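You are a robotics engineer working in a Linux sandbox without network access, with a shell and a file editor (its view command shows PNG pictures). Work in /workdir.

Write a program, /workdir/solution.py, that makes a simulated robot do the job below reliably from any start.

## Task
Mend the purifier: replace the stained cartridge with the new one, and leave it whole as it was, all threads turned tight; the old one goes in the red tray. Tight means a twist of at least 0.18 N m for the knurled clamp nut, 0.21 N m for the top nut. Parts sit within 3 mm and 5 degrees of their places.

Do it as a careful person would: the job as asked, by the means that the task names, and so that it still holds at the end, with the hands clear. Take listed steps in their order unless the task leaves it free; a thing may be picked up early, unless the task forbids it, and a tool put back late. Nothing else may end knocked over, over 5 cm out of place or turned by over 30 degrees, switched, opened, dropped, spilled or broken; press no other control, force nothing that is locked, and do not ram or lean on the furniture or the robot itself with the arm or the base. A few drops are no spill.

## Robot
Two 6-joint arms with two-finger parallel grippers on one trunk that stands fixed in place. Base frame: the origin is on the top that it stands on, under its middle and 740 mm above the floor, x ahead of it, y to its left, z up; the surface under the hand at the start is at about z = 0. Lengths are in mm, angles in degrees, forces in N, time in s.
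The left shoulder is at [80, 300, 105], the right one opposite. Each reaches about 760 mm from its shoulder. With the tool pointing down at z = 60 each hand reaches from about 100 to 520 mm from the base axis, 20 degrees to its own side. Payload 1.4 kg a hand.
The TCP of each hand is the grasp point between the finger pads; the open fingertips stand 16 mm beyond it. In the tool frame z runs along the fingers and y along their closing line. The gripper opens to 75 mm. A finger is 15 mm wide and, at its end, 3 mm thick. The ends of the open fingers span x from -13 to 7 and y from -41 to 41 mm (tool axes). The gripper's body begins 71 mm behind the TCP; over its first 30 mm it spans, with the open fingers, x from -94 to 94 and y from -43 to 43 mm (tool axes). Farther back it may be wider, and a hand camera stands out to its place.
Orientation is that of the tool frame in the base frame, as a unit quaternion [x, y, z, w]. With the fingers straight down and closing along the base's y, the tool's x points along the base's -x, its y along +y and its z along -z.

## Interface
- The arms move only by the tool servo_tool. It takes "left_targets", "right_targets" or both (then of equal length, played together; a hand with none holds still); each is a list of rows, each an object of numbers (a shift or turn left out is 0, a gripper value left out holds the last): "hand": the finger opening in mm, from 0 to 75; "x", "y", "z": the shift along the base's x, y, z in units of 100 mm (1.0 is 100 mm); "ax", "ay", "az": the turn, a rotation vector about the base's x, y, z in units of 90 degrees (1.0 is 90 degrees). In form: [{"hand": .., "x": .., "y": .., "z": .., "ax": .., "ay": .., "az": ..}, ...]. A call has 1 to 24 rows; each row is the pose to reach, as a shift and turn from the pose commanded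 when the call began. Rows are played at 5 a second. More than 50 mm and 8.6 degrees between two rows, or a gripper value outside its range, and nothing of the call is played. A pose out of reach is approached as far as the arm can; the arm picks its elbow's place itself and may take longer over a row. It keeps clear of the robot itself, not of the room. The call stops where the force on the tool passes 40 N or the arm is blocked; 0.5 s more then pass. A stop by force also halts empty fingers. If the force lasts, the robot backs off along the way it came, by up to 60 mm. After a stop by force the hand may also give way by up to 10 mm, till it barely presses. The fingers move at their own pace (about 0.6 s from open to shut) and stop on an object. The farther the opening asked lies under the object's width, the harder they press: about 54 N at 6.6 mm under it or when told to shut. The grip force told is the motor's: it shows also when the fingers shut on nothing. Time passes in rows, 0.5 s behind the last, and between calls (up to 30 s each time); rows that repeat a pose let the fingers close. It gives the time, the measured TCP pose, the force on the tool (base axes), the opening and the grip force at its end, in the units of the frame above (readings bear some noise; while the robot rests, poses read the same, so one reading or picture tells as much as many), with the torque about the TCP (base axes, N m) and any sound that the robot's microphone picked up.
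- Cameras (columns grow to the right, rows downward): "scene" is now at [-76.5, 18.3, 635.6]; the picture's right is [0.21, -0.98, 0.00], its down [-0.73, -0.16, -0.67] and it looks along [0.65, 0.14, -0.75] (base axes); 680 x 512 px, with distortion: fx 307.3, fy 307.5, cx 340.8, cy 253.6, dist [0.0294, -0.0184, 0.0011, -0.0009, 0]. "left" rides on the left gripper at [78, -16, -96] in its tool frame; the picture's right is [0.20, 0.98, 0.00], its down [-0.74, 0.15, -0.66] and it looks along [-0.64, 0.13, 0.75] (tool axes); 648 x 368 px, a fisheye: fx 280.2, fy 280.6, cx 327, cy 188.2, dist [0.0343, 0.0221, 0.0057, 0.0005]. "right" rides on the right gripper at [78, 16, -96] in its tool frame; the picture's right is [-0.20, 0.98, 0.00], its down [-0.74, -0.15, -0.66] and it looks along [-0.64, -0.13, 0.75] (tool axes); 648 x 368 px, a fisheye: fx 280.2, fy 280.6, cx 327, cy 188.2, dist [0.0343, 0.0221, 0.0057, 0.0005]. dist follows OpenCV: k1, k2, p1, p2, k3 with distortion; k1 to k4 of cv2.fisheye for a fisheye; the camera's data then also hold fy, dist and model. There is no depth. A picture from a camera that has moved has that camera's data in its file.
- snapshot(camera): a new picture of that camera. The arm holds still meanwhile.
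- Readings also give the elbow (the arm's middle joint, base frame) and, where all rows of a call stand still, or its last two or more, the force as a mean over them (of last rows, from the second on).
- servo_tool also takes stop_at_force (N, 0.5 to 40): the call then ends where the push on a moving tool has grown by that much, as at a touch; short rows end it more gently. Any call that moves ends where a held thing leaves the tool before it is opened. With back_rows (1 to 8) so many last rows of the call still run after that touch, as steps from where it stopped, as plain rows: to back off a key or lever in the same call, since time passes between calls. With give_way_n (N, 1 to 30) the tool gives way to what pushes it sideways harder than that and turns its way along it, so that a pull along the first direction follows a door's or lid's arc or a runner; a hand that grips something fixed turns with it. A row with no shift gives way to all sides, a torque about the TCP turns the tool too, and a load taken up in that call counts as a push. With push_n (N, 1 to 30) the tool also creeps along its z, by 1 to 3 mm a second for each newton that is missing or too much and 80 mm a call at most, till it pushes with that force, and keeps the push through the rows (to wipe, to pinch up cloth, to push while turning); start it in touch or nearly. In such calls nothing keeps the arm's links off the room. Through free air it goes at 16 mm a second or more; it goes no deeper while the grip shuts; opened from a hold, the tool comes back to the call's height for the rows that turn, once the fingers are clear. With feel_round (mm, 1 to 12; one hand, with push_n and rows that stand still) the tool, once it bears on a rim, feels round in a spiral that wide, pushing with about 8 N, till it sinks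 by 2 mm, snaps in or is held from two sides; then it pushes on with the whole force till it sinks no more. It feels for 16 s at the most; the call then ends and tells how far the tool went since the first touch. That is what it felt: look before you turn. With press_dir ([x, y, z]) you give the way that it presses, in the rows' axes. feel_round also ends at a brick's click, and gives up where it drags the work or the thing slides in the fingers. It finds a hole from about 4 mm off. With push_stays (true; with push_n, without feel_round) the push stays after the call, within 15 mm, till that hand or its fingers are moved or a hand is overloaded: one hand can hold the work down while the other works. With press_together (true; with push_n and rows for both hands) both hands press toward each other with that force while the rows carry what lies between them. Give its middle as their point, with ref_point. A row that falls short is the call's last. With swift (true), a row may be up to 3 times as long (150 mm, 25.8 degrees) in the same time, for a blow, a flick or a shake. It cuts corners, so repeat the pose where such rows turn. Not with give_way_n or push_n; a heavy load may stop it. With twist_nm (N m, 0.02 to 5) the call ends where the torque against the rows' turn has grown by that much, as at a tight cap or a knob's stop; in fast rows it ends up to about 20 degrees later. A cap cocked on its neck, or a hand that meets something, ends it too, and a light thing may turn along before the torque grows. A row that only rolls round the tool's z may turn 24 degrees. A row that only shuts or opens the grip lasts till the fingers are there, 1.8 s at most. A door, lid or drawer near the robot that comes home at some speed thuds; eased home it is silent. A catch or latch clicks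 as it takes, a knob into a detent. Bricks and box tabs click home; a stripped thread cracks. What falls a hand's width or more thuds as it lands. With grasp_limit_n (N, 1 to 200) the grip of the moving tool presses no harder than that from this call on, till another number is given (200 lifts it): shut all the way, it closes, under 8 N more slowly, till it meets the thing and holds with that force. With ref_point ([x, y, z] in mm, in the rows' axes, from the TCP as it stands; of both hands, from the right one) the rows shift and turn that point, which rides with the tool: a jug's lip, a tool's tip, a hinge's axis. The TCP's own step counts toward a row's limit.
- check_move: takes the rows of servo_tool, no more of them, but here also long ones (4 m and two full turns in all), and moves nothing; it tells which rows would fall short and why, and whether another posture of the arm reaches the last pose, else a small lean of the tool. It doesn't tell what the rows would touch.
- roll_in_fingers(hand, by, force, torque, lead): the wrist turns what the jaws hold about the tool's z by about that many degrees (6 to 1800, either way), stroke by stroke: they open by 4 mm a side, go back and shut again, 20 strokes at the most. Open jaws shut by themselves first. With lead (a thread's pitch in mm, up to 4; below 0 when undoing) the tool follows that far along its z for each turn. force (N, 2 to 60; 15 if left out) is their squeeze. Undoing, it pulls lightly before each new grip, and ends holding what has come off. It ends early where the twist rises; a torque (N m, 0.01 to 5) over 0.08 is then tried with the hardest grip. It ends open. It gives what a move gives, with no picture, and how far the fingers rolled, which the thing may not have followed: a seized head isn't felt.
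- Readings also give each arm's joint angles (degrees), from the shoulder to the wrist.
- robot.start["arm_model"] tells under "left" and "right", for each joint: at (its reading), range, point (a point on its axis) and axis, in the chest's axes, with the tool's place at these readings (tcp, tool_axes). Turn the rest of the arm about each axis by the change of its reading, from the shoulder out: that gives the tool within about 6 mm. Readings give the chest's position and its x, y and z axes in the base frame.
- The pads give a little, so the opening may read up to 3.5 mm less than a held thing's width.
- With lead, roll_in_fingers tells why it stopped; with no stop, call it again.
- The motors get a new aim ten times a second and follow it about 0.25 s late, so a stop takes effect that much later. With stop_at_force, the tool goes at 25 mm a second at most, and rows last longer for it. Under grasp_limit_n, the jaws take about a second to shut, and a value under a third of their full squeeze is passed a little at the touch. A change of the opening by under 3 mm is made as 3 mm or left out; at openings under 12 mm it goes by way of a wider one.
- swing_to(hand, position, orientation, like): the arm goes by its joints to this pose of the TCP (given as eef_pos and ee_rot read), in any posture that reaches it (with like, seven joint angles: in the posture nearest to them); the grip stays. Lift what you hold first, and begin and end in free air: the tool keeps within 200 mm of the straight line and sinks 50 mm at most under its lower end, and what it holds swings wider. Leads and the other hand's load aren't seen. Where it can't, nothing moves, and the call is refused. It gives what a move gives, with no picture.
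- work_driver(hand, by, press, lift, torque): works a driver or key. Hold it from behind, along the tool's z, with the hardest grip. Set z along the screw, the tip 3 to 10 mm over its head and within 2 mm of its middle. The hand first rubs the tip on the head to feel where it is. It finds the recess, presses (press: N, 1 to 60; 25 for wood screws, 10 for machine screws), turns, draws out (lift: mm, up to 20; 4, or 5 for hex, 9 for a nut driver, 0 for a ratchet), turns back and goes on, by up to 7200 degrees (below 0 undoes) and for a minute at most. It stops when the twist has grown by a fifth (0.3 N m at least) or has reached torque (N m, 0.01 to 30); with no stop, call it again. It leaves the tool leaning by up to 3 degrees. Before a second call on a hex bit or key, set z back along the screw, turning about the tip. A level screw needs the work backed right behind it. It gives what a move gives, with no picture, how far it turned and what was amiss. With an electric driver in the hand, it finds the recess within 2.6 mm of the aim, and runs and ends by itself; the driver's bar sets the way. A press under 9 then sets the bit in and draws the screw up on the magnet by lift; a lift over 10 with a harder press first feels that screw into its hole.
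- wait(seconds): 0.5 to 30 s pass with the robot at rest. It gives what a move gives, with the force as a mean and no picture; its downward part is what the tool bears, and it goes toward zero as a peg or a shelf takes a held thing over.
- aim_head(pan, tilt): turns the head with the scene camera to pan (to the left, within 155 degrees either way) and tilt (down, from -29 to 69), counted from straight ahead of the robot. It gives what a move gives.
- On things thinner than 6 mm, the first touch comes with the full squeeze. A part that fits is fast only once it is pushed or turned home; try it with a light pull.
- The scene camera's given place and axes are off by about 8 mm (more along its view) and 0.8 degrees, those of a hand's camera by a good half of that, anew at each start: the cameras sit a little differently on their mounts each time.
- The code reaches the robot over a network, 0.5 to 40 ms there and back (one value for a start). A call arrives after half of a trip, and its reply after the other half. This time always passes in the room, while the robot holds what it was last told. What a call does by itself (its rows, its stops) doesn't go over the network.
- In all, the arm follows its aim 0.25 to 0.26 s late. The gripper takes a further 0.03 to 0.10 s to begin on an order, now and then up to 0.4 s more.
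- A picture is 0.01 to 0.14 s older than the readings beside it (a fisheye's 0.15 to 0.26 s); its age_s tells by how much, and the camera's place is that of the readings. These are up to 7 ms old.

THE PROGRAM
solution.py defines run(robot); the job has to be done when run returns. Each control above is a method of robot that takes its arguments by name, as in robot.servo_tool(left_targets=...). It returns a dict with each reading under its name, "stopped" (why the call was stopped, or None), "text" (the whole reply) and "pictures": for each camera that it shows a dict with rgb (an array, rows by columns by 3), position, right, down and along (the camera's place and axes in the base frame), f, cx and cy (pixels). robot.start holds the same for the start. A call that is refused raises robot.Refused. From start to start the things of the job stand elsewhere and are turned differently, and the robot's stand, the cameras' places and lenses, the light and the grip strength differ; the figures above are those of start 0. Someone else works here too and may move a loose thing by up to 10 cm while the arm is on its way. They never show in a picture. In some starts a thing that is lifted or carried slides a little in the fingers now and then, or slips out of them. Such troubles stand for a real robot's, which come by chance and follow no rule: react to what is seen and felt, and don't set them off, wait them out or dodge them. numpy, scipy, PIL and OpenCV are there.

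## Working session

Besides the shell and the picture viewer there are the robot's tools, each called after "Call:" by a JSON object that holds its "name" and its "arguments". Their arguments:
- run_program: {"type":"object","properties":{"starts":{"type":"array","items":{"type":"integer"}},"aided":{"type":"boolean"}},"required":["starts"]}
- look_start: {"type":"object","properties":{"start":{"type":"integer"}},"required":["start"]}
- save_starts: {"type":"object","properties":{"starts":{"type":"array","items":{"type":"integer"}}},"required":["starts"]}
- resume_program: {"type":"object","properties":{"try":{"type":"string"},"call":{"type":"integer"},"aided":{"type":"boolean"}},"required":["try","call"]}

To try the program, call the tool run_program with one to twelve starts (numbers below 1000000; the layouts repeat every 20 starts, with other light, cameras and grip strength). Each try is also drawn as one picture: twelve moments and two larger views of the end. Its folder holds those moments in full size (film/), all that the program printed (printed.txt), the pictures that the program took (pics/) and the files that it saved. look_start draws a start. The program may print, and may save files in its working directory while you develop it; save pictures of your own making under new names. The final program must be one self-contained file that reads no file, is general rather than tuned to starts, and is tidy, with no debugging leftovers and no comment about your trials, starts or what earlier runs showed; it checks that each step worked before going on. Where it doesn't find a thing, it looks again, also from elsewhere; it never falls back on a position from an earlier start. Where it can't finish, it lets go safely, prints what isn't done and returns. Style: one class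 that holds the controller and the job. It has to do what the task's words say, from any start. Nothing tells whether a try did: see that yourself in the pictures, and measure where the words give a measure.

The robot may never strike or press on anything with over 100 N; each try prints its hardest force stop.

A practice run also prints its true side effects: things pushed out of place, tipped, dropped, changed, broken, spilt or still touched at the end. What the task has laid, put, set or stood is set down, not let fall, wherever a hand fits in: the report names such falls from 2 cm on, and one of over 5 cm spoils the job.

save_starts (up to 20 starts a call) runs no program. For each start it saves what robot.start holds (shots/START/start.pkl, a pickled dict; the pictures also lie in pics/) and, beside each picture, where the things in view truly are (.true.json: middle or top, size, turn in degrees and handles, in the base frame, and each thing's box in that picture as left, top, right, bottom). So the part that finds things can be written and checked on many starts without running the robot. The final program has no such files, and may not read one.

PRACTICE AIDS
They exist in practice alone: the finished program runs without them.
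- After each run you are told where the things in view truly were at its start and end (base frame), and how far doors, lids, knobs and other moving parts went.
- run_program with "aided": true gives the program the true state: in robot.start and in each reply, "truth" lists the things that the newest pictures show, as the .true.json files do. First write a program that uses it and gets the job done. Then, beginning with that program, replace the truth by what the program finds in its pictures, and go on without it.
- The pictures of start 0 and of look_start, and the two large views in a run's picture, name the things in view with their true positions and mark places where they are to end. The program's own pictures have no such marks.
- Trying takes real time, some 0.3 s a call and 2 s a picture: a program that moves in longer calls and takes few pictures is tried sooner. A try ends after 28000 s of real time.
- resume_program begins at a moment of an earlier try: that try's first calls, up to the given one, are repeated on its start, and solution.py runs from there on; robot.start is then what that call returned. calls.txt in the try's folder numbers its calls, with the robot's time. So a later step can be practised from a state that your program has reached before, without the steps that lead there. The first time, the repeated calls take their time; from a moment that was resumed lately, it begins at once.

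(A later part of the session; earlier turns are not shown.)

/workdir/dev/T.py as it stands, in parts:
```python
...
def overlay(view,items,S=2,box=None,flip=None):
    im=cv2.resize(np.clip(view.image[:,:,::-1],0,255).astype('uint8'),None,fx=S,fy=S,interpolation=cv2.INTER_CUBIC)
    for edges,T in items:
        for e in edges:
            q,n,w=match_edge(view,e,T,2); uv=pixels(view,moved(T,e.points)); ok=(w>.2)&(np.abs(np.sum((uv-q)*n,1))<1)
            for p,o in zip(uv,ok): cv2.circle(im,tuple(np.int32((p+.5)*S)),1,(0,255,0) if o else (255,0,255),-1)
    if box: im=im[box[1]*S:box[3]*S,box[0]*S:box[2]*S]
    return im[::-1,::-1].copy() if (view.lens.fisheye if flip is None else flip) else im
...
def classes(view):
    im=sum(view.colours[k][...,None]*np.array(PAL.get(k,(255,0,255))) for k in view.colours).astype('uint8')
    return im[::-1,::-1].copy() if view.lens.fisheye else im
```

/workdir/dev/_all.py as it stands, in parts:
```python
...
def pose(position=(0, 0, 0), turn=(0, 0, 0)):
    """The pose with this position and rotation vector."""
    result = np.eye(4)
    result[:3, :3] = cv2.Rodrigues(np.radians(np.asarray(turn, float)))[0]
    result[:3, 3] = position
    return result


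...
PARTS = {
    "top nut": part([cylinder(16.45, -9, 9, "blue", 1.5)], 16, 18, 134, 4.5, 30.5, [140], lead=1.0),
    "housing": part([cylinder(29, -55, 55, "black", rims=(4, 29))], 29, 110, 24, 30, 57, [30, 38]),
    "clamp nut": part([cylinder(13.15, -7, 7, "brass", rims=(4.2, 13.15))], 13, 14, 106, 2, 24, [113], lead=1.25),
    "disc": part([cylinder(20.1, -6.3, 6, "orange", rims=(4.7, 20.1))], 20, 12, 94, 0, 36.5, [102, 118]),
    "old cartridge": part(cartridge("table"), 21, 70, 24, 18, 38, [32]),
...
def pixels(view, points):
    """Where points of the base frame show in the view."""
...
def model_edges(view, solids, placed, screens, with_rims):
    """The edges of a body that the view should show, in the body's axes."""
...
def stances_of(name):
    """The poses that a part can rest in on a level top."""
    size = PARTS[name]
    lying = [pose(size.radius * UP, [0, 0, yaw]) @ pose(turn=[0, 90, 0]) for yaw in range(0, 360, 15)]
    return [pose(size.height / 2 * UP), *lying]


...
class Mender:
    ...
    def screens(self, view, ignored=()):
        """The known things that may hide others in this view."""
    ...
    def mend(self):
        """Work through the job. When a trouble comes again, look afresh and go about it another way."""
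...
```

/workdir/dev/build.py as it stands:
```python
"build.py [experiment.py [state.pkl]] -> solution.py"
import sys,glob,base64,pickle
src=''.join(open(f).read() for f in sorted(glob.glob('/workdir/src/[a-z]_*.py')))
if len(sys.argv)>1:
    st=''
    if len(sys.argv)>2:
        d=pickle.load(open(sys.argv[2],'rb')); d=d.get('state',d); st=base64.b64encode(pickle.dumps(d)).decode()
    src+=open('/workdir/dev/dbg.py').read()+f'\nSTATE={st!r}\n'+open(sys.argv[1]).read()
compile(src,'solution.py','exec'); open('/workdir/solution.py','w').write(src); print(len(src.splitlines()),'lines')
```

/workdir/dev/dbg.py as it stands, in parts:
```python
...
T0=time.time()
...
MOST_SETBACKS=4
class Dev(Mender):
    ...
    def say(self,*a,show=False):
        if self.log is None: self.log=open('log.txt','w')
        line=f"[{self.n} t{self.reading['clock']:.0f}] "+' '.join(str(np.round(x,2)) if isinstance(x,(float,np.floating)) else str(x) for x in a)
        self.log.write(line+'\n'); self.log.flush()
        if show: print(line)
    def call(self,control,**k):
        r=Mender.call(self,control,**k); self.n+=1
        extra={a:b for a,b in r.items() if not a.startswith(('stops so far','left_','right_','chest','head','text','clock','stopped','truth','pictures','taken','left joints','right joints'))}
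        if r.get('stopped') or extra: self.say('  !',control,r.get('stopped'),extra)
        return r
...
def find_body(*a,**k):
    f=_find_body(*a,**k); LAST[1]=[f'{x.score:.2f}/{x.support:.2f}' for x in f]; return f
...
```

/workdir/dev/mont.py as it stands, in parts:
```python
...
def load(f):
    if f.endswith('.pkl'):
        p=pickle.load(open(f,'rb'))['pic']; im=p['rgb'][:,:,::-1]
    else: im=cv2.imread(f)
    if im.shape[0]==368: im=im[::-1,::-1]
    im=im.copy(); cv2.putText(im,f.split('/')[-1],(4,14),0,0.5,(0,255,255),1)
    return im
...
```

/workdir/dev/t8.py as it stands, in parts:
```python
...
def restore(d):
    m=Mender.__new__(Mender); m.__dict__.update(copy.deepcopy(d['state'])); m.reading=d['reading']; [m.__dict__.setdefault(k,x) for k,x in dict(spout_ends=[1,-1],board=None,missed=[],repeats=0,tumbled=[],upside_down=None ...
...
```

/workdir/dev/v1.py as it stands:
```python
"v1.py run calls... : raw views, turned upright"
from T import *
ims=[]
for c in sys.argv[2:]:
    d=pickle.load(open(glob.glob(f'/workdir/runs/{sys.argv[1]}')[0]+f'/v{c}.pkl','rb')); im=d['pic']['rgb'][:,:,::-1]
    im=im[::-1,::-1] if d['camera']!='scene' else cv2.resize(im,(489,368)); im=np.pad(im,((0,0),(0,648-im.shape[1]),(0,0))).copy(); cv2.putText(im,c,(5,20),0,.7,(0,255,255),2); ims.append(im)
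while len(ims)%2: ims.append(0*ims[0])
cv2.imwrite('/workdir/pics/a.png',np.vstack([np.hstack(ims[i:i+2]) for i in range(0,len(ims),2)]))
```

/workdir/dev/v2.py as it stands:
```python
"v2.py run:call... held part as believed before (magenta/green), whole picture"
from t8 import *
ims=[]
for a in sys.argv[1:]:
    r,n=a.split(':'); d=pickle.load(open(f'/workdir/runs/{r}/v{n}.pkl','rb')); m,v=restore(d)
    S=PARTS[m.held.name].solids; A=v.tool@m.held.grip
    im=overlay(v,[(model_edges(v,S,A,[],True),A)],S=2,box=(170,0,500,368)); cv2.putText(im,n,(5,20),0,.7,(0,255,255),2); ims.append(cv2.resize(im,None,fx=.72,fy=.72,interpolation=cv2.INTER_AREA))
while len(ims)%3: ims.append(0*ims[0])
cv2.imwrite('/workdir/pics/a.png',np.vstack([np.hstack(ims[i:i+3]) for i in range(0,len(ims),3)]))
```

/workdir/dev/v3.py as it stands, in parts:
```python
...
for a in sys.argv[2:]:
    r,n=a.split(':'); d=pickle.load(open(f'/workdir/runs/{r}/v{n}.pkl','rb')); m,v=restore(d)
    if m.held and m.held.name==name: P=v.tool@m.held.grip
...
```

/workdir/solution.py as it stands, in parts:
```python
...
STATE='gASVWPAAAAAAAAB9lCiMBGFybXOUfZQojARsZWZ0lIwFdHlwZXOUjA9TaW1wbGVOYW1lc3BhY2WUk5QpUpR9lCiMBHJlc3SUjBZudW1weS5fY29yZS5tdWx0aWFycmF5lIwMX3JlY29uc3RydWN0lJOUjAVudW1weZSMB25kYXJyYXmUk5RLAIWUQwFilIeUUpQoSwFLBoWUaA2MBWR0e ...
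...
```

```bash
cd /workdir/dev; python v1.py 024_start58 414 418 424 427; ls /workdir/runs/024_start58/film; grep -n "^4[12][0-9]" /workdir/runs/024_start58/calls.txt | cut -c1-150 | head -20
```

```text
00_0s.png
01_39s.png
02_73s.png
03_107s.png
04_156s.png
05_228s.png
06_354s.png
07_489s.png
08_639s.png
09_722s.png
10_845s.png
11_971s.png
410:410 625.5 s servo_tool
411:411 626.4 s servo_tool
412:412 627.7 s servo_tool
413:413 629.3 s servo_tool
414:414 629.3 s snapshot
415:415 630.9 s servo_tool
416:416 632.0 s servo_tool
417:417 632.9 s servo_tool
418:418 632.9 s snapshot
419:419 634.3 s servo_tool
420:420 635.2 s servo_tool
421:421 636.1 s servo_tool
422:422 637.5 s servo_tool
423:423 638.9 s servo_tool
424:424 638.9 s snapshot
425:425 645.5 s servo_tool
426:426 646.4 s servo_tool
427:427 646.4 s snapshot
428:428 649.6 s servo_tool
429:429 649.6 s snapshot
```

View /workdir/pics/a.png

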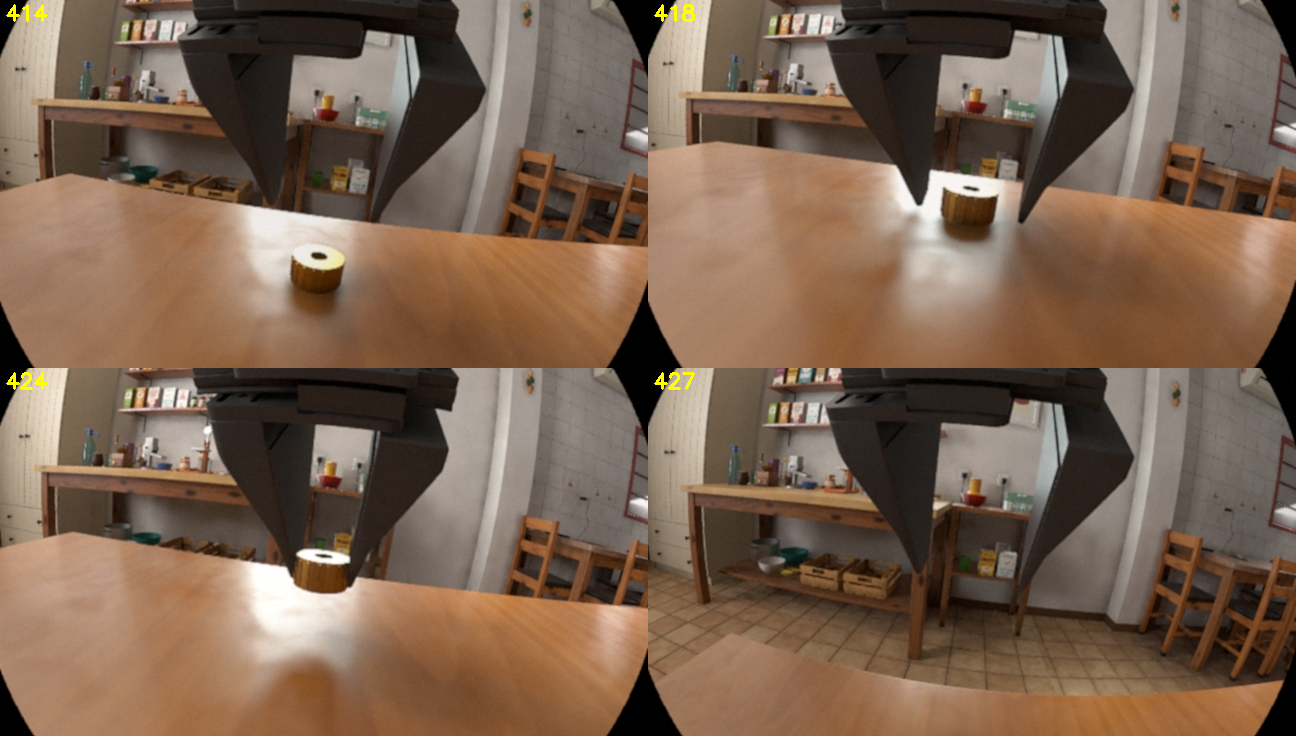

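```bash
cd /workdir/dev; python v2.py 024_start58:506 024_start58:510 024_start58:534; grep -A32 "^\[510 " ../runs/024_start58/log.txt | cut -c1-150 | grep -v TRUTH | tail -28
```

```text
[513 t817]     down housing [  0.3  -0.7 141.7] F [ 0.6 -0.1 -1.4]
[514 t818]     down housing [ -0.5  -1.2 134.7] F [1.3 0.4 0.5]
[515 t819]     down housing [  0.1  -0.7 127.5] F [ 1.7  0.5 -0.7]
[516 t820]     down housing [ -0.5  -0.5 120.1] F [ 1.1 -0.1  1.2]
[517 t821]     down housing [ -0.4  -0.6 113.1] F [ 1.9 -0.6  0.5]
[518 t822]     down housing [ -0.8  -1.3 106.4] F [ 0.7 -0.2 -0.5]
[519 t823]     down housing [-1.1 -1.4 99.5] F [2.4 0.2 0. ]
[520 t824]     down housing [-1.1 -1.5 93.2] F [ 1.   0.8 -0.5]
[521 t825]     down housing [-1.2 -0.8 86.7] F [ 1.8 -0.8 -1.1]
[522 t826]     down housing [-2.2 -1.  80.7] F [ 0.4  0.  -0.4]
[523 t826]     down housing [-1.4 -1.1 73.5] F [ 2.6 -0.3  0.9]
[524 t827]     down housing [-1.8 -0.4 67.3] F [ 2.7 -0.3  0.5]
[525 t828]     down housing [-1.5 -0.3 61.4] F [1.9 0.5 0.5]
[526 t829]     down housing [-1.5 -0.1 56. ] F [1.3 0.4 0.8]
[527 t830]     down housing [-2.2 -1.2 49.7] F [0.6 0.5 0.4]
[528 t831]     down housing [-2.  -0.5 42.8] F [ 1.5 -0.1 -0.1]
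[529 t832]     down housing [ 0.3 -0.4 37.2] F [1.7 0.1 0.4]
[530 t833]     down housing [ 0.5 -0.2 31.5] F [ 2.2 -0.6  0. ]
[531 t834]     down housing [ 0.4 -0.5 27.2] F [ 1.3 -0.6  0.4]
[532 t835]     down housing [ 0.8 -0.8 24.4] F [-0.2  0.1  2.6]
[533 t836]     down housing [ 0.8 -0.9 24.3] F [0.8 0.1 4.7]
[534 t836]   grip housing S0.63 [-2.6  0.1  0.9] [-0.5  0.7  0.4] s0.22 n36 w 57.0
[534 t836]   sight left 122 [-2.1  2.3 -0.8] [0.1 0.1 0.1] s0.74 n122 drift [ 0.9 -0.9] -0.0
[534 t836]   GATE housing 24.0 calls 22 [-7.2 -0.3 24.3]
[537 t840]   sight left 0 [0. 0. 0.] [-0.  0. -0.] s0.48 n81 drift [0. 0.] 0.0
[537 t840]   on rod housing True -1.18 s0.48 n111
[537 t840] checkpoint stack ['housing'] held None fitted 4 wall 2073
[538 t844]   travel left [377.8 359.3  53.4] hd 11 pitch 20 miss [ 0.7 -1.1  0.6] w 53.9
```

View /workdir/pics/a.png

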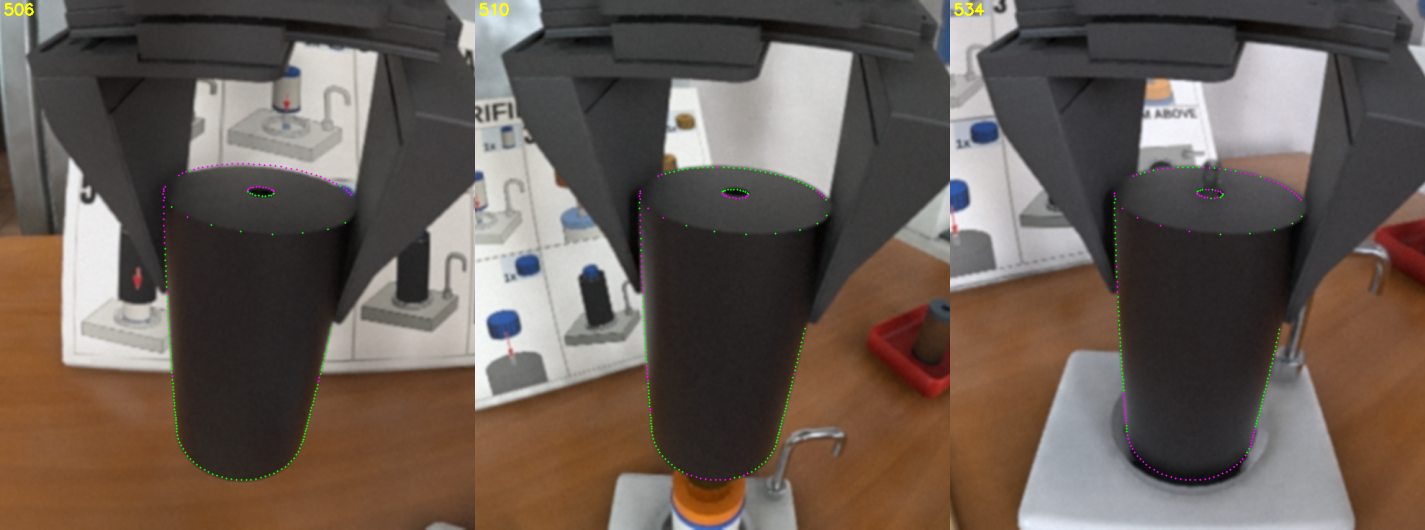

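```bash
cd /workdir/dev; cat > r4.py <<'EOF'
class Dev2(Dev):
    forced=()
    def put_on(self,name):
        self.watch=(dict(housing='purifier housing').get(name,name),'knurled '+name)
        if name not in self.forced:
            self.forced+=(name,); self.upside_down=name; self.tumbled.append(name)
        return Dev.put_on(self,name)
def run(robot):
    m=Dev2(robot); m.__dict__.update(pickle.loads(base64.b64decode(STATE)))
    global MOST_SETBACKS; MOST_SETBACKS=7
    try: m.mend()
    except Exception: m.say(traceback.format_exc()[-700:],show=True)
    m.say('END fitted',len(m.fitted),f'wall {time.time()-T0:.0f}',show=True)
EOF
python build.py r4.py ../runs/022_start58/state371.pkl
```

```text
1822 lines
```

Call:
{"name": "resume_program", "arguments": {"try": "022_start58", "call": 371, "aided": true}}

```text
start 58: the program ran to its end; ended at 3175 s after 1635 calls; force stops 0; side effects: none; picture: runs/025_start58/film.png
truly, at the start (base frame, mm): purifier foot middle [275.0, 26.0, 72.0], turned -126.0 degrees; new cartridge middle [310.0, 190.0, 43.0], turned -90.0 degrees; purifier housing middle [282.0, 36.0, 79.0], turned -126.0 degrees; top nut middle [282.0, 36.0, 143.0], turned -126.0 degrees; scrap top [301.0, -314.0, 4.0], turned -99.0 degrees; red tray middle [301.0, -314.0, 15.0], turned -99.0 degrees; spare board middle [310.0, 190.0, 10.0], turned -90.0 degrees; purifier leaflet middle [588.0, 41.0, 133.0], turned -96.0 degrees
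truly, at the end (base frame, mm): purifier foot middle [275.0, 26.0, 72.0], turned -127.0 degrees; purifier housing middle [283.0, 37.0, 79.0], turned -121.0 degrees; top nut middle [282.0, 36.0, 143.0], turned -64.0 degrees; stained cartridge middle [300.0, -313.0, 39.0], turned 152.0 degrees; scrap top [301.0, -314.0, 4.0], turned -99.0 degrees; red tray middle [301.0, -314.0, 15.0], turned -99.0 degrees; spare board middle [307.0, 191.0, 10.0], turned -90.0 degrees; purifier leaflet middle [588.0, 41.0, 133.0], turned -96.0 degrees
[738 t1090] SETBACK RuntimeError('the clamp nut is nowhere to be seen') ['step:1683', 'put_on:1816', 'put_on:1616', 'bring_over_rod:1549', 'pick_up:1419', 'stand_up:1411', 'take:1332', 'miss:1323', 'seek_part:1126', 'seek:1120']
Setback: the clamp nut is nowhere to be seen.
[1042 t1510] SETBACK RuntimeError('the clamp nut is nowhere to be seen') ['step:1683', 'put_on:1816', 'put_on:1616', 'bring_over_rod:1549', 'pick_up:1419', 'stand_up:1411', 'take:1332', 'miss:1323', 'seek_part:1126', 'seek:1120']
Setback: the clamp nut is nowhere to be seen.
[1387 t2034] SETBACK RuntimeError('the clamp nut is nowhere to be seen') ['step:1683', 'put_on:1816', 'put_on:1616', 'bring_over_rod:1549', 'pick_up:1419', 'stand_up:1411', 'take:1332', 'miss:1323', 'seek_part:1126', 'seek:1120']
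Setback: the clamp nut is nowhere to be seen.
[1530 t2354] SETBACK RuntimeError('the clamp nut is nowhere to be seen') ['step:1683', 'put_on:1816', 'put_on:1616', 'bring_over_rod:1549', 'pick_up:1419', 'stand_up:1411', 'take:1332', 'miss:1323', 'seek_part:1126', 'seek:1120']
Setback: the clamp nut is nowhere to be seen.
[1713 t2693] SETBACK RuntimeError("the housing doesn't go down the rod") ['step:1683', 'put_on:1816', 'put_on:1619', 'lower_on_rod:1783', 'lower_on_rod:1594']
Setback: the housing doesn't go down the rod.
[1897 t2968] SETBACK RuntimeError("the top nut doesn't go down the rod") ['step:1683', 'put_on:1816', 'put_on:1619', 'lower_on_rod:1783', 'lower_on_rod:1594']
Setback: the top nut doesn't go down the rod.
The purifier is mended.
[2006 t3175] END fitted 5 wall 4917
```

```bash
cd /workdir/runs; grep -v "sight\|turn \|regrip\|hover\|down \|RUB" 025_start58/log.txt | cut -c1-150 | sed -n 1,62p
```

```text
[371 t576] checkpoint stack ['disc'] held None fitted 2 wall 0
[372 t578]   travel left [237.6 478.5  51.1] hd 76 pitch 38 miss [-0.5  0.7  1.5] w 47.7
[373 t578]      TRUTH knurled clamp nut [238.0, 473.0, 7.0] tilt 180 yaw 5.0
[373 t578]   spot clamp nut True [240.4 484.8   7.8] [0. 0. 1.] ['1.00/0.82']
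[377 t581]      TRUTH knurled clamp nut [238.0, 473.0, 7.0] tilt 180 yaw 5.0
[377 t581]   spot clamp nut True [240.8 484.3   8.1] [0. 0. 1.] ['0.44/0.69', '0.31/0.22', '0.21/0.30']
[380 t584]   before shut clamp nut [-43.7 438.2  13.1] hd 75.6 F [-6.7, -5.4, 11.1] T [-0.07, -0.14, -0.13] w 47.4
[381 t585]   shut [-41.4 440.7   1.3] hd 75.7 F [-2.2, -3.6, 6.9] T [-0.02, 0.21, 0.08] w 23.2
[383 t586]      TRUTH knurled clamp nut [244.0, 472.0, 35.0] tilt 178 yaw 6.0
[383 t586]   grip clamp nut S0.97 [ 1.9  0.4 -0.7] [-0.1 -0.5  0.1] s0.97 n60 w 23.2
[384 t597]   travel left [228.8 498.3  57. ] hd -8 pitch -42 miss [2.5 1.5 0.1] w 23.2
[385 t597]      TRUTH knurled clamp nut [223.0, 491.0, 45.0] tilt 102 yaw -92.0
[385 t597]   grip clamp nut S0.94 [ 0.  -0.2  1.8] [ 0.1  1.1 -0.1] s0.94 n60 w 23.2
[387 t600]   press 3.9 [-63.6 455.7  11. ] hd -8.8 F [0.0, -0.1, 2.7] T [0.01, -0.28, -0.04] w 23.2
[391 t614]   travel left [209.  502.8  58.6] hd -9 pitch 38 miss [ 0.4 -0.6 -0.8] w 48.4
[392 t614]      TRUTH knurled clamp nut [223.0, 490.0, 12.0] tilt 90 yaw -98.0
[392 t614]   spot clamp nut False   ['0.46/0.69', '0.37/0.33', '0.27/0.19']
[394 t618]   travel left [268.2 336.7 196.3] hd 10 pitch 16 miss [-0.5  0.6  1.6] w 75.0
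[395 t618]      TRUTH knurled clamp nut [223.0, 490.0, 12.0] tilt 90 yaw -98.0
[395 t618]   spot clamp nut False   ['0.69/0.79', '0.62/0.74', '0.60/0.72', '0.48/0.47']
[396 t618]      TRUTH knurled clamp nut [223.0, 490.0, 12.0] tilt 90 yaw -98.0
[396 t618]   spot clamp nut True [223.5 500.1  17.1] [ 1.  -0.1  0. ] ['1.00/0.82']
[398 t629]   travel left [213.1 501.7  57.6] hd -9 pitch 38 miss [-0.5  0.9 -0.7] w 48.0
[399 t629]      TRUTH knurled clamp nut [223.0, 490.0, 12.0] tilt 90 yaw -98.0
[399 t629]   spot clamp nut False   ['0.48/0.69', '0.39/0.34', '0.29/0.19']
[400 t632]   travel left [268.2 336.7 196.3] hd 10 pitch 16 miss [-0.3 -1.8 -0.6] w 75.0
[401 t632]      TRUTH knurled clamp nut [223.0, 490.0, 12.0] tilt 90 yaw -98.0
[401 t632]   spot clamp nut False   ['1.00/0.77']
[402 t632]      TRUTH knurled clamp nut [223.0, 490.0, 12.0] tilt 90 yaw -98.0
[402 t632]   spot clamp nut False   ['0.63/0.67', '0.63/0.66', '0.63/0.67', '0.33/0.40']
[403 t632]      TRUTH knurled clamp nut [223.0, 490.0, 12.0] tilt 90 yaw -98.0
[403 t632]   spot clamp nut False   []
[405 t634]      TRUTH knurled clamp nut [223.0, 490.0, 12.0] tilt 90 yaw -98.0
[405 t634]   spot clamp nut False   ['1.00/0.78']
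[407 t636]      TRUTH knurled clamp nut [223.0, 490.0, 12.0] tilt 90 yaw -98.0
[407 t636]   spot clamp nut False   []
[409 t637]      TRUTH knurled clamp nut [223.0, 490.0, 12.0] tilt 90 yaw -98.0
[409 t637]   spot clamp nut False   ['0.60/0.68', '0.60/0.68', '0.59/0.68', '0.43/0.43']
[410 t640]   travel left [251.6 210.6 196.3] hd -25 pitch 16 miss [-2.2  0.8 -0.9] w 75.0
[411 t640]      TRUTH knurled clamp nut [223.0, 490.0, 12.0] tilt 90 yaw -98.0
[411 t640]   spot clamp nut False   []
[413 t643]   travel left [268.2 336.7 196.3] hd 10 pitch 16 miss [-1.1 -0.6  0.3] w 75.0
[414 t644]   travel right [ 251.6 -210.6  196.3] hd 25 pitch 16 miss [ 1.  -0.8  0.3] w 75.0
[415 t644]      TRUTH knurled clamp nut [223.0, 490.0, 12.0] tilt 90 yaw -98.0
[415 t644]   spot clamp nut False   []
[416 t647]   travel right [ 268.2 -336.7  196.3] hd -10 pitch 16 miss [-0.5 -1.3 -1.5] w 75.0
[417 t650]   travel left [197.4 138.6 196.3] hd -80 pitch 16 miss [ 0.3 -0.   2.1] w 75.0
[418 t650]      TRUTH knurled clamp nut [223.0, 490.0, 12.0] tilt 90 yaw -98.0
[418 t650]   spot clamp nut False   []
[419 t653]   travel left [268.2 336.7 196.3] hd 9 pitch 16 miss [ 0.9 -1.5  0.2] w 75.0
[421 t658]   travel right [ 197.4 -138.6  196.3] hd 80 pitch 16 miss [-1.2  0.2 -0.7] w 75.0
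[422 t658]      TRUTH knurled clamp nut [223.0, 490.0, 12.0] tilt 90 yaw -98.0
[422 t658]   spot clamp nut False   ['0.37/0.91', '0.33/0.85', '0.21/0.44']
[423 t661]   travel right [ 268.2 -336.7  196.3] hd -10 pitch 16 miss [-1.1 -0.1 -0.8] w 75.0
[425 t664]   travel left [242.7 191.6 196.3] hd 15 pitch 16 miss [-0.2 -0.4 -0.2] w 75.0
[426 t664]      TRUTH knurled clamp nut [223.0, 490.0, 12.0] tilt 90 yaw -98.0
[426 t664]   spot clamp nut False   ['1.00/0.86']
[428 t667]   travel left [268.2 336.7 196.3] hd 10 pitch 16 miss [ 0.2 -0.8  0.4] w 75.0
[430 t669]   travel right [ 242.7 -191.6  196.3] hd -15 pitch 16 miss [-0.9 -0.9 -0.7] w 75.0
[431 t669]      TRUTH knurled clamp nut [223.0, 490.0, 12.0] tilt 90 yaw -98.0
[431 t669]   spot clamp nut False   []
[433 t672]   travel right [ 268.2 -336.7  196.3] hd -10 pitch 16 miss [ 0.2 -0.9  1.1] w 75.0
```

```bash
cd /workdir/dev; cat > v4.py <<'EOF'
"v4.py name run:call... : the fits of a loose part, zoomed"
from t8 import *
name=sys.argv[1]; ims=[]
for a in sys.argv[2:]:
    r,n=a.split(':'); d=pickle.load(open(f'/workdir/runs/{r}/v{n}.pkl','rb')); m,v=restore(d); S=PARTS[name].solids; last=m.loose.get(name)
    fits=find_body(v,S,stances_of(name),m.floor_at,m.screens(v,[name]),last)
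    print(n,'last',None if last is None else (last[:3,3].round(),last[:3,2].round(2)),[(round(f.score,2),round(f.support,2),f.count,f.pose[:3,3].round().tolist(),f.pose[:3,2].round(2).tolist()) for f in fits[:3]])
    P=fits[0].pose if fits else last; c=pixels(v,P[:3,3][None])[0]; h=int(max(25,1.3*max(PARTS[name].height,2*PARTS[name].radius)*280/norm(P[:3,3]-v.pose[:3,3])))
    x,y=np.clip(c,h,np.array(v.image.shape[1::-1])-h).astype(int); K=max(2,200//h)
    im=overlay(v,[(model_edges(v,S,P,[],True),P)],S=K,box=(x-h,y-h,x+h,y+h)); im=cv2.resize(im,(330,330)); cv2.putText(im,n,(5,20),0,.7,(0,255,255),2)
    cl=classes(v); cl=cl[::-1,::-1] if v.lens.fisheye else cl; cl=cl[y-h:y+h,x-h:x+h]; cl=cl[::-1,::-1] if v.lens.fisheye else cl
    ims.append(np.vstack([im,cv2.resize(cl,(330,330),interpolation=cv2.INTER_NEAREST)]))
cv2.imwrite('/workdir/pics/a.png',np.hstack(ims))
EOF
python v4.py "clamp nut" 025_start58:392 025_start58:395 025_start58:396 025_start58:377
```

```text
392 last (array([219., 501.,  18.]), array([ 0.99, -0.15,  0.  ])) [(np.float64(0.46), np.float64(0.69), 61, [225.0, 501.0, 12.0], [0.99, -0.14, -0.0]), (np.float64(0.37), np.float64(0.33), 29, [232.0, 502.0, 6.0], [0.0, 0.0, 1.0]), (np.float64(0.27), np.float64(0.19), 17, [213.0, 503.0, 13.0], [-0.4, 0.92, 0.0])]
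395 last (array([219., 501.,  18.]), array([ 0.99, -0.15,  0.  ])) [(np.float64(0.69), np.float64(0.79), 37, [230.0, 501.0, 15.0], [-0.87, 0.49, -0.0]), (np.float64(0.62), np.float64(0.74), 35, [225.0, 502.0, 15.0], [-0.93, 0.36, -0.0]), (np.float64(0.6), np.float64(0.72), 34, [224.0, 501.0, 18.0], [0.93, -0.37, 0.0])]
396 last (array([219., 501.,  18.]), array([ 0.99, -0.15,  0.  ])) [(1.0, np.float64(0.82), 53, [223.0, 500.0, 17.0], [0.99, -0.15, 0.0])]
377 last (array([240., 485.,   8.]), array([0., 0., 1.])) [(np.float64(0.44), np.float64(0.69), 61, [241.0, 484.0, 8.0], [0.0, -0.0, 1.0]), (np.float64(0.31), np.float64(0.22), 20, [239.0, 473.0, 7.0], [0.0, -0.0, 1.0]), (np.float64(0.21), np.float64(0.3), 27, [238.0, 456.0, 21.0], [0.89, -0.45, 0.0])]
```

View /workdir/pics/a.png

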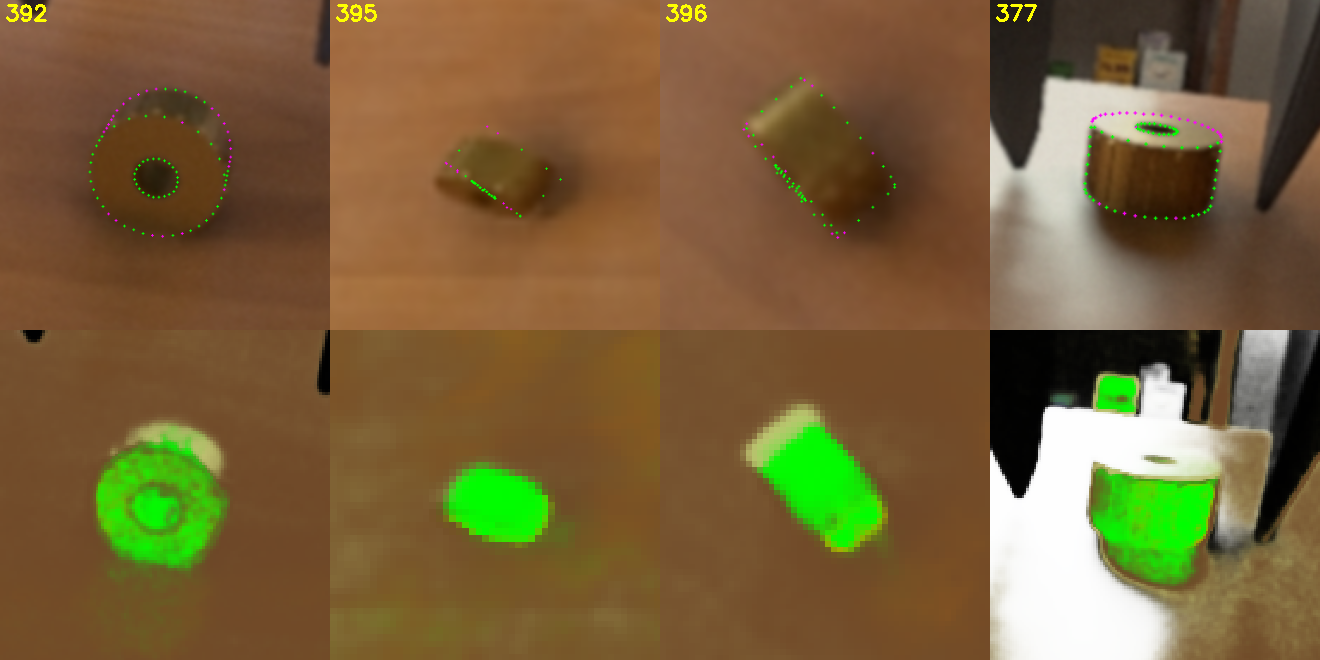

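```bash
cd /workdir/runs; awk -F'[[ ]' '$2>=1530' 025_start58/log.txt | grep -v "sight\|turn \|regrip\|hover\|down \|RUB\|checkpoint" | awk '/TRUTH/{k=$0; sub(/^[^ ]* [^ ]* */,"",k); if(k==last) next; last=k} {print}' | grep -v " grip \|travel right\|before shut" | cut -c1-135 | head -120
```

```text
[1530 t2354]      TRUTH knurled clamp nut [223.0, 490.0, 12.0] tilt 90 yaw -98.0
[1530 t2354]   spot clamp nut False   ['0.31/0.58', '0.25/0.33', '0.23/0.84', '0.16/0.07', '0.16/0.65']
[1530 t2354] SETBACK RuntimeError('the clamp nut is nowhere to be seen') ['step:1683', 'put_on:1816', 'put_on:1616', 'bring_over_rod:15
[1532 t2355]   spot top nut True [382.  360.6  11. ] [0. 0. 1.] ['0.82/0.85', '0.81/0.85', '0.75/1.00', '0.75/1.00', '0.12/0.33']
[1532 t2355]   spot housing True [419.2 159.   55.9] [0. 0. 1.] ['1.00/0.93']
[1532 t2355]   spot old cartridge False   ['0.45/0.74', '0.44/0.72', '0.41/0.44', '0.39/0.40']
[1532 t2355]   spot clamp nut False   ['0.62/0.70', '0.61/0.70', '0.60/0.70', '0.41/0.50']
[1532 t2355]   spot tray True [ 299.3 -303.5   -0. ] ['1.00/0.84']
[1534 t2372]   travel left [211.2 501.4  58.9] hd -202 pitch -40 miss [-0.5  0.5 -1.7] w 48.0
[1535 t2372]   spot clamp nut True [224.6 501.3  14.7] [ 1.  -0.2  0. ] ['0.77/0.65', '0.77/0.65', '0.51/0.44', '0.40/0.33']
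[1539 t2376]   spot clamp nut True [225.7 502.7  14.7] [ 1.  -0.2  0. ] ['1.00/0.89']
[1542 t2379]   shut [-56.8 457.    7.5] hd -189.1 F [-1.3, -0.6, 1.1] T [0.04, 0.25, 0.04] w 23.2
[1544 t2380]      TRUTH knurled clamp nut [224.0, 488.0, 43.0] tilt 90 yaw -98.0
[1545 t2390]   travel left [275.6 457.6  50.7] hd 36 pitch 41 miss [-1.8  0.3 -0.6] w 23.2
[1546 t2390]      TRUTH knurled clamp nut [275.0, 447.0, 37.0] tilt 9 yaw 104.0
[1549 t2394]   press 4.2 [  0.9 417.5   6. ] hd 35.9 F [0.4, -0.7, 0.5] T [0.02, 0.0, 0.06] w 23.2
[1552 t2398]   travel left [281.  461.   58.1] hd 36 pitch 20 miss [ 0.1 -0.1  0.1] w 48.0
[1553 t2398]      TRUTH knurled clamp nut [281.0, 450.0, 7.0] tilt 0 yaw 104.0
[1553 t2398]   spot clamp nut True [284.  464.5   8.1] [0. 0. 1.] ['1.00/0.93']
[1556 t2400]   spot clamp nut True [284.3 463.8   8.2] [0. 0. 1.] ['1.00/0.90']
[1558 t2403]   shut [  1.3 417.9   1. ] hd 35.9 F [0.5, 0.6, 1.7] T [-0.07, 0.01, -0.01] w 23.2
[1560 t2404]      TRUTH knurled clamp nut [279.0, 449.0, 37.0] tilt 1 yaw 104.0
[1562 t2412]   travel left [279.8  49.2 176.7] hd -49 pitch 21 miss [0.7 1.4 0.9] w 23.2
[1563 t2412]      TRUTH knurled clamp nut [281.0, 38.0, 167.0] tilt 1 yaw 19.0
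[1565 t2413]      TRUTH knurled clamp nut [281.0, 39.0, 165.0] tilt 1 yaw 19.0
[1575 t2423]      TRUTH knurled clamp nut [282.0, 36.0, 120.0] tilt 0 yaw 19.0
[1575 t2423]   GATE clamp nut 113.25 calls 8 [  2.2   0.3 112.2]
[1606 t2522]   ! servo_tool stopped in row 20 (left hand): the torque grew by the amount asked; the commanded pose is now the measured 
[1608 t2528]   ! servo_tool stopped in row 7 (left hand): the torque grew by the amount asked; the commanded pose is now the measured o
[1611 t2530]      TRUTH knurled clamp nut [282.0, 36.0, 113.0] tilt 0 yaw -14.0
[1611 t2530]   on rod clamp nut True -0.92 s0.80 n64
[1613 t2535]   travel left [413.4 161.2 146.4] hd -22 pitch 48 miss [-0.1 -0.5 -0.5] w 75.0
[1614 t2535]      TRUTH purifier housing [416.0, 150.0, 55.0] tilt 0 yaw -81.0
[1614 t2535]   spot housing True [422.3 158.6  56.5] [0. 0. 1.] ['1.00/0.97']
[1619 t2539]   spot housing True [420.2 158.8  56.6] [0. 0. 1.] ['1.00/0.90']
[1623 t2544]   shut [137.1 113.4   2.6] hd -21.5 F [-0.2, -0.4, -0.2] T [0.0, 0.0, -0.01] w 57.4
[1625 t2545]      TRUTH purifier housing [411.0, 152.0, 110.0] tilt 1 yaw -81.0
[1628 t2556]   travel left [248.4 487.4 100.1] hd -246 pitch -42 miss [ 0.1 -0.5 -1. ] w 57.4
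[1629 t2556]      TRUTH purifier housing [260.0, 451.0, 87.0] tilt 89 yaw 25.0
[1633 t2561]   press 4.2 [-21.5 415.  -21.9] hd -246.4 F [-0.5, 1.0, 0.9] T [-0.03, -0.01, -0.03] w 57.4
[1638 t2576]   travel left [272.  434.  103.5] hd -66 pitch -40 miss [-1.3  0.1 -1.1] w 75.0
[1639 t2576]      TRUTH purifier housing [259.0, 450.0, 29.0] tilt 90 yaw 24.0
[1639 t2576]   spot housing True [259.1 464.7  33.5] [-0.4  0.9  0. ] ['1.00/0.91']
[1642 t2578]   spot housing True [259.8 463.1  32.8] [-0.4  0.9  0. ] ['1.00/0.89']
[1646 t2583]   shut [-21.8 418.2 -21.4] hd -66.4 F [-0.3, 0.0, 0.3] T [0.03, 0.02, -0.02] w 57.0
[1648 t2585]      TRUTH purifier housing [258.0, 450.0, 88.0] tilt 91 yaw 25.0
[1650 t2590]   travel left [291.7 473.5 145.3] hd 37 pitch 51 miss [ 0.5 -0.2 -0.2] w 57.0
[1651 t2590]      TRUTH purifier housing [293.0, 464.0, 111.0] tilt 179 yaw 104.0
[1654 t2594]   press 6.2 [ 23.1 439.9   6.5] hd 36.6 F [-0.4, -0.7, 1.0] T [-0.05, 0.11, -0.01] w 57.0
[1658 t2606]   travel left [140.1 -29.9 145.5] hd -92 pitch 51 miss [0.4 0.5 1.2] w 57.0
[1659 t2606]      TRUTH purifier housing [140.0, -45.0, 112.0] tilt 179 yaw -25.0
[1661 t2610]   press 5.7 [-141.   -92.9    6. ] hd -91.7 F [0.4, 1.3, 1.4] T [0.13, 0.06, -0.03] w 57.0
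[1665 t2616]   travel left [141.2 -44.1 154.1] hd -92 pitch 20 miss [0.1 0.1 2.3] w 75.0
[1666 t2616]      TRUTH purifier housing [143.0, -54.0, 55.0] tilt 180 yaw -25.0
[1666 t2616]   spot housing True [141.4 -44.9  55.9] [0. 0. 1.] ['0.55/0.58', '0.54/0.56', '0.25/0.16', '0.25/0.35']
[1671 t2620]   spot housing False   ['0.61/0.46', '0.58/0.40', '0.22/0.20']
[1672 t2623]   shut [-140.8  -89.8   -0.4] hd -92.0 F [0.7, -0.4, 0.2] T [-0.02, -0.03, -0.02] w 56.7
[1674 t2624]      TRUTH purifier housing [142.0, -52.0, 112.0] tilt 179 yaw -25.0
[1676 t2631]   travel left [278.8  48.1 242.9] hd -49 pitch 20 miss [-0.  -0.3 -1.2] w 56.7
[1677 t2631]      TRUTH purifier housing [279.0, 35.0, 213.0] tilt 179 yaw 18.0
[1679 t2633]      TRUTH purifier housing [280.0, 36.0, 213.0] tilt 179 yaw 18.0
[1688 t2642]      TRUTH purifier housing [280.0, 37.0, 175.0] tilt 178 yaw 18.0
[1697 t2659]      TRUTH purifier housing [281.0, 36.0, 175.0] tilt 179 yaw 18.0
[1706 t2676]      TRUTH purifier housing [282.0, 37.0, 175.0] tilt 179 yaw 19.0
[1716 t2698]   travel left [139.9 -35.3 146.9] hd -92 pitch 21 miss [-0.5  1.   1. ] w 56.1
[1717 t2698]      TRUTH purifier housing [141.0, -49.0, 117.0] tilt 180 yaw -21.0
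[1720 t2703]   press 1.2 [-142.7  -85.2    1.3] hd -91.8 F [-0.3, -0.5, 1.7] T [0.1, 0.06, -0.03] w 56.1
[1723 t2707]   travel left [140.2 -33.8 146.8] hd -92 pitch 48 miss [ 1.2 -0.8  1.5] w 75.0
[1724 t2707]      TRUTH purifier housing [141.0, -49.0, 55.0] tilt 180 yaw -21.0
[1724 t2707]   spot housing True [142.1 -42.8  60. ] [0. 0. 1.] ['0.77/0.64', '0.58/0.70', '0.57/0.68', '0.33/0.26', '0.22/0.29']
[1727 t2711]   spot housing True [141.1 -41.4  60.1] [0. 0. 1.] ['0.75/0.61', '0.75/0.63', '0.33/0.29', '0.33/0.28', '0.20/0.14']
[1730 t2715]   shut [-142.   -87.     3.5] hd -91.5 F [0.2, -0.8, -0.9] T [0.02, -0.02, -0.01] w 56.1
[1732 t2717]      TRUTH purifier housing [139.0, -46.0, 109.0] tilt 178 yaw -21.0
[1736 t2735]   travel left [229.8 465.   97.6] hd -247 pitch -43 miss [ 0.2 -0.1 -0. ] w 55.5
[1737 t2735]      TRUTH purifier housing [240.0, 431.0, 88.0] tilt 91 yaw -156.0
[1740 t2738]   press 3.2 [-42.5 394.8 -22.5] hd -247.0 F [0.1, 1.1, 1.0] T [-0.06, 0.03, -0.03] w 55.5
[1744 t2752]   travel left [251.4 413.9 102.9] hd -67 pitch -40 miss [ 2.3 -0.8 -0.1] w 74.7
[1745 t2752]      TRUTH purifier housing [244.0, 433.0, 29.0] tilt 90 yaw -156.0
[1745 t2752]   spot housing True [243.7 446.9  34. ] [-0.4  0.9  0. ] ['1.00/0.79']
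[1750 t2757]   spot housing True [244.8 445.7  34.1] [-0.4  0.9  0. ] ['1.00/0.87']
[1752 t2759]   shut [-37.9 400.2 -20.4] hd -66.9 F [-0.7, 0.0, 0.6] T [-0.02, -0.05, -0.02] w 56.4
[1754 t2761]      TRUTH purifier housing [244.0, 432.0, 85.0] tilt 90 yaw -156.0
[1758 t2776]   travel left [140.1 -29.1 145.5] hd -92 pitch 52 miss [-0.3 -0.2  0.1] w 55.5
[1759 t2776]      TRUTH purifier housing [139.0, -47.0, 111.0] tilt 1 yaw -169.0
[1762 t2780]   press 5.3 [-142.4  -91.4    5.6] hd -91.9 F [-0.2, -0.3, 2.9] T [0.14, 0.05, -0.01] w 55.5
[1766 t2786]   travel left [140.4 -42.4 153.7] hd -92 pitch 20 miss [-0.3 -0.7  1.9] w 74.4
[1767 t2786]      TRUTH purifier housing [141.0, -52.0, 55.0] tilt 0 yaw -169.0
[1767 t2786]   spot housing True [139.7 -42.4  56.2] [0. 0. 1.] ['0.73/0.66', '0.36/0.21', '0.33/0.16', '0.32/0.15', '0.20/0.19']
[1773 t2792]   spot housing True [140.4 -41.2  57.4] [0. 0. 1.] ['0.71/0.67', '0.71/0.68', '0.18/0.07']
[1776 t2796]   shut [-142.8  -83.2    2.3] hd -92.0 F [0.1, -0.5, 0.2] T [-0.05, 0.02, 0.01] w 55.5
[1778 t2798]      TRUTH purifier housing [141.0, -51.0, 116.0] tilt 0 yaw -168.0
[1779 t2802]   travel left [278.   49.9 244.8] hd -49 pitch 20 miss [ 0.4 -1.3 -0.7] w 55.5
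[1780 t2802]      TRUTH purifier housing [280.0, 34.0, 213.0] tilt 1 yaw -126.0
[1782 t2804]      TRUTH purifier housing [280.0, 36.0, 213.0] tilt 1 yaw -125.0
[1808 t2828]      TRUTH purifier housing [282.0, 37.0, 80.0] tilt 1 yaw -125.0
[1808 t2828]   GATE housing 24.0 calls 24 [-3.1 -0.3 24.7]
[1811 t2832]      TRUTH purifier housing [283.0, 36.0, 79.0] tilt 0 yaw -126.0
[1811 t2832]   on rod housing True -0.46 s0.42 n95
[1814 t2838]   travel left [376.6 359.6  56.6] hd 10 pitch 38 miss [-0.6 -0.5 -2.1] w 53.6
[1815 t2838]      TRUTH top nut [378.0, 350.0, 9.0] tilt 0 yaw 7.0
[1815 t2838]   spot top nut True [383.7 361.8   9.7] [0. 0. 1.] ['1.00/1.00']
[1819 t2841]   spot top nut True [383.  361.9  10. ] [0. 0. 1.] ['1.00/0.89']
[1822 t2845]   shut [ 99.8 316.8   0.3] hd 10.7 F [-1.0, 0.3, 0.5] T [0.0, -0.01, 0.01] w 31.0
[1824 t2846]      TRUTH top nut [375.0, 350.0, 42.0] tilt 1 yaw 7.0
[1826 t2856]   travel left [325.2 374.6  61.3] hd -43 pitch -42 miss [ 0.2 -0.3  1.1] w 31.0
[1827 t2856]      TRUTH top nut [322.0, 367.0, 51.0] tilt 78 yaw -60.0
[1829 t2858]   press 3.0 [ 38.3 335.1  11.3] hd -42.9 F [-0.1, -0.3, 1.7] T [-0.01, -0.04, 0.02] w 31.0
[1834 t2878]   travel left [315.2 385.8  65.2] hd -223 pitch -40 miss [ 0.5 -0.4 -0.6] w 53.9
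[1835 t2878]      TRUTH top nut [327.0, 370.0, 16.0] tilt 85 yaw -120.0
[1835 t2878]   spot top nut True [328.4 383.   15.7] [ 0.7 -0.7  0. ] ['1.00/1.00']
[1838 t2881]   spot top nut True [328.6 382.6  15.7] [ 0.7 -0.7  0. ] ['1.00/0.98']
[1842 t2885]   shut [ 46.8 337.6   7.2] hd -223.2 F [-0.1, 0.9, -0.8] T [-0.01, -0.02, -0.01] w 31.0
[1844 t2887]      TRUTH top nut [326.0, 369.0, 51.0] tilt 85 yaw -120.0
[1845 t2892]   travel left [312.4 394.   56.5] hd 36 pitch 41 miss [-1.   1.4  1.7] w 31.0
[1846 t2892]      TRUTH top nut [312.0, 387.0, 45.0] tilt 166 yaw 59.0
[1848 t2895]   press 4.6 [ 41.6 354.7   6.9] hd 36.4 F [-1.3, 0.3, 2.8] T [0.03, 0.06, -0.02] w 31.0
[1851 t2898]   travel left [320.7 398.7  63. ] hd 21 pitch 20 miss [1.7 0.3 1.7] w 53.9
[1852 t2898]   spot top nut True [319.8 400.3  10.2] [0. 0. 1.] ['1.00/0.94']
[1857 t2903]   spot top nut True [320.5 400.3   9.9] [0. 0. 1.] ['1.00/0.94']
[1858 t2904]   shut [ 37.9 355.5   1.7] hd 20.7 F [-0.1, -0.8, 0.1] T [0.03, 0.01, -0.01] w 31.0
```

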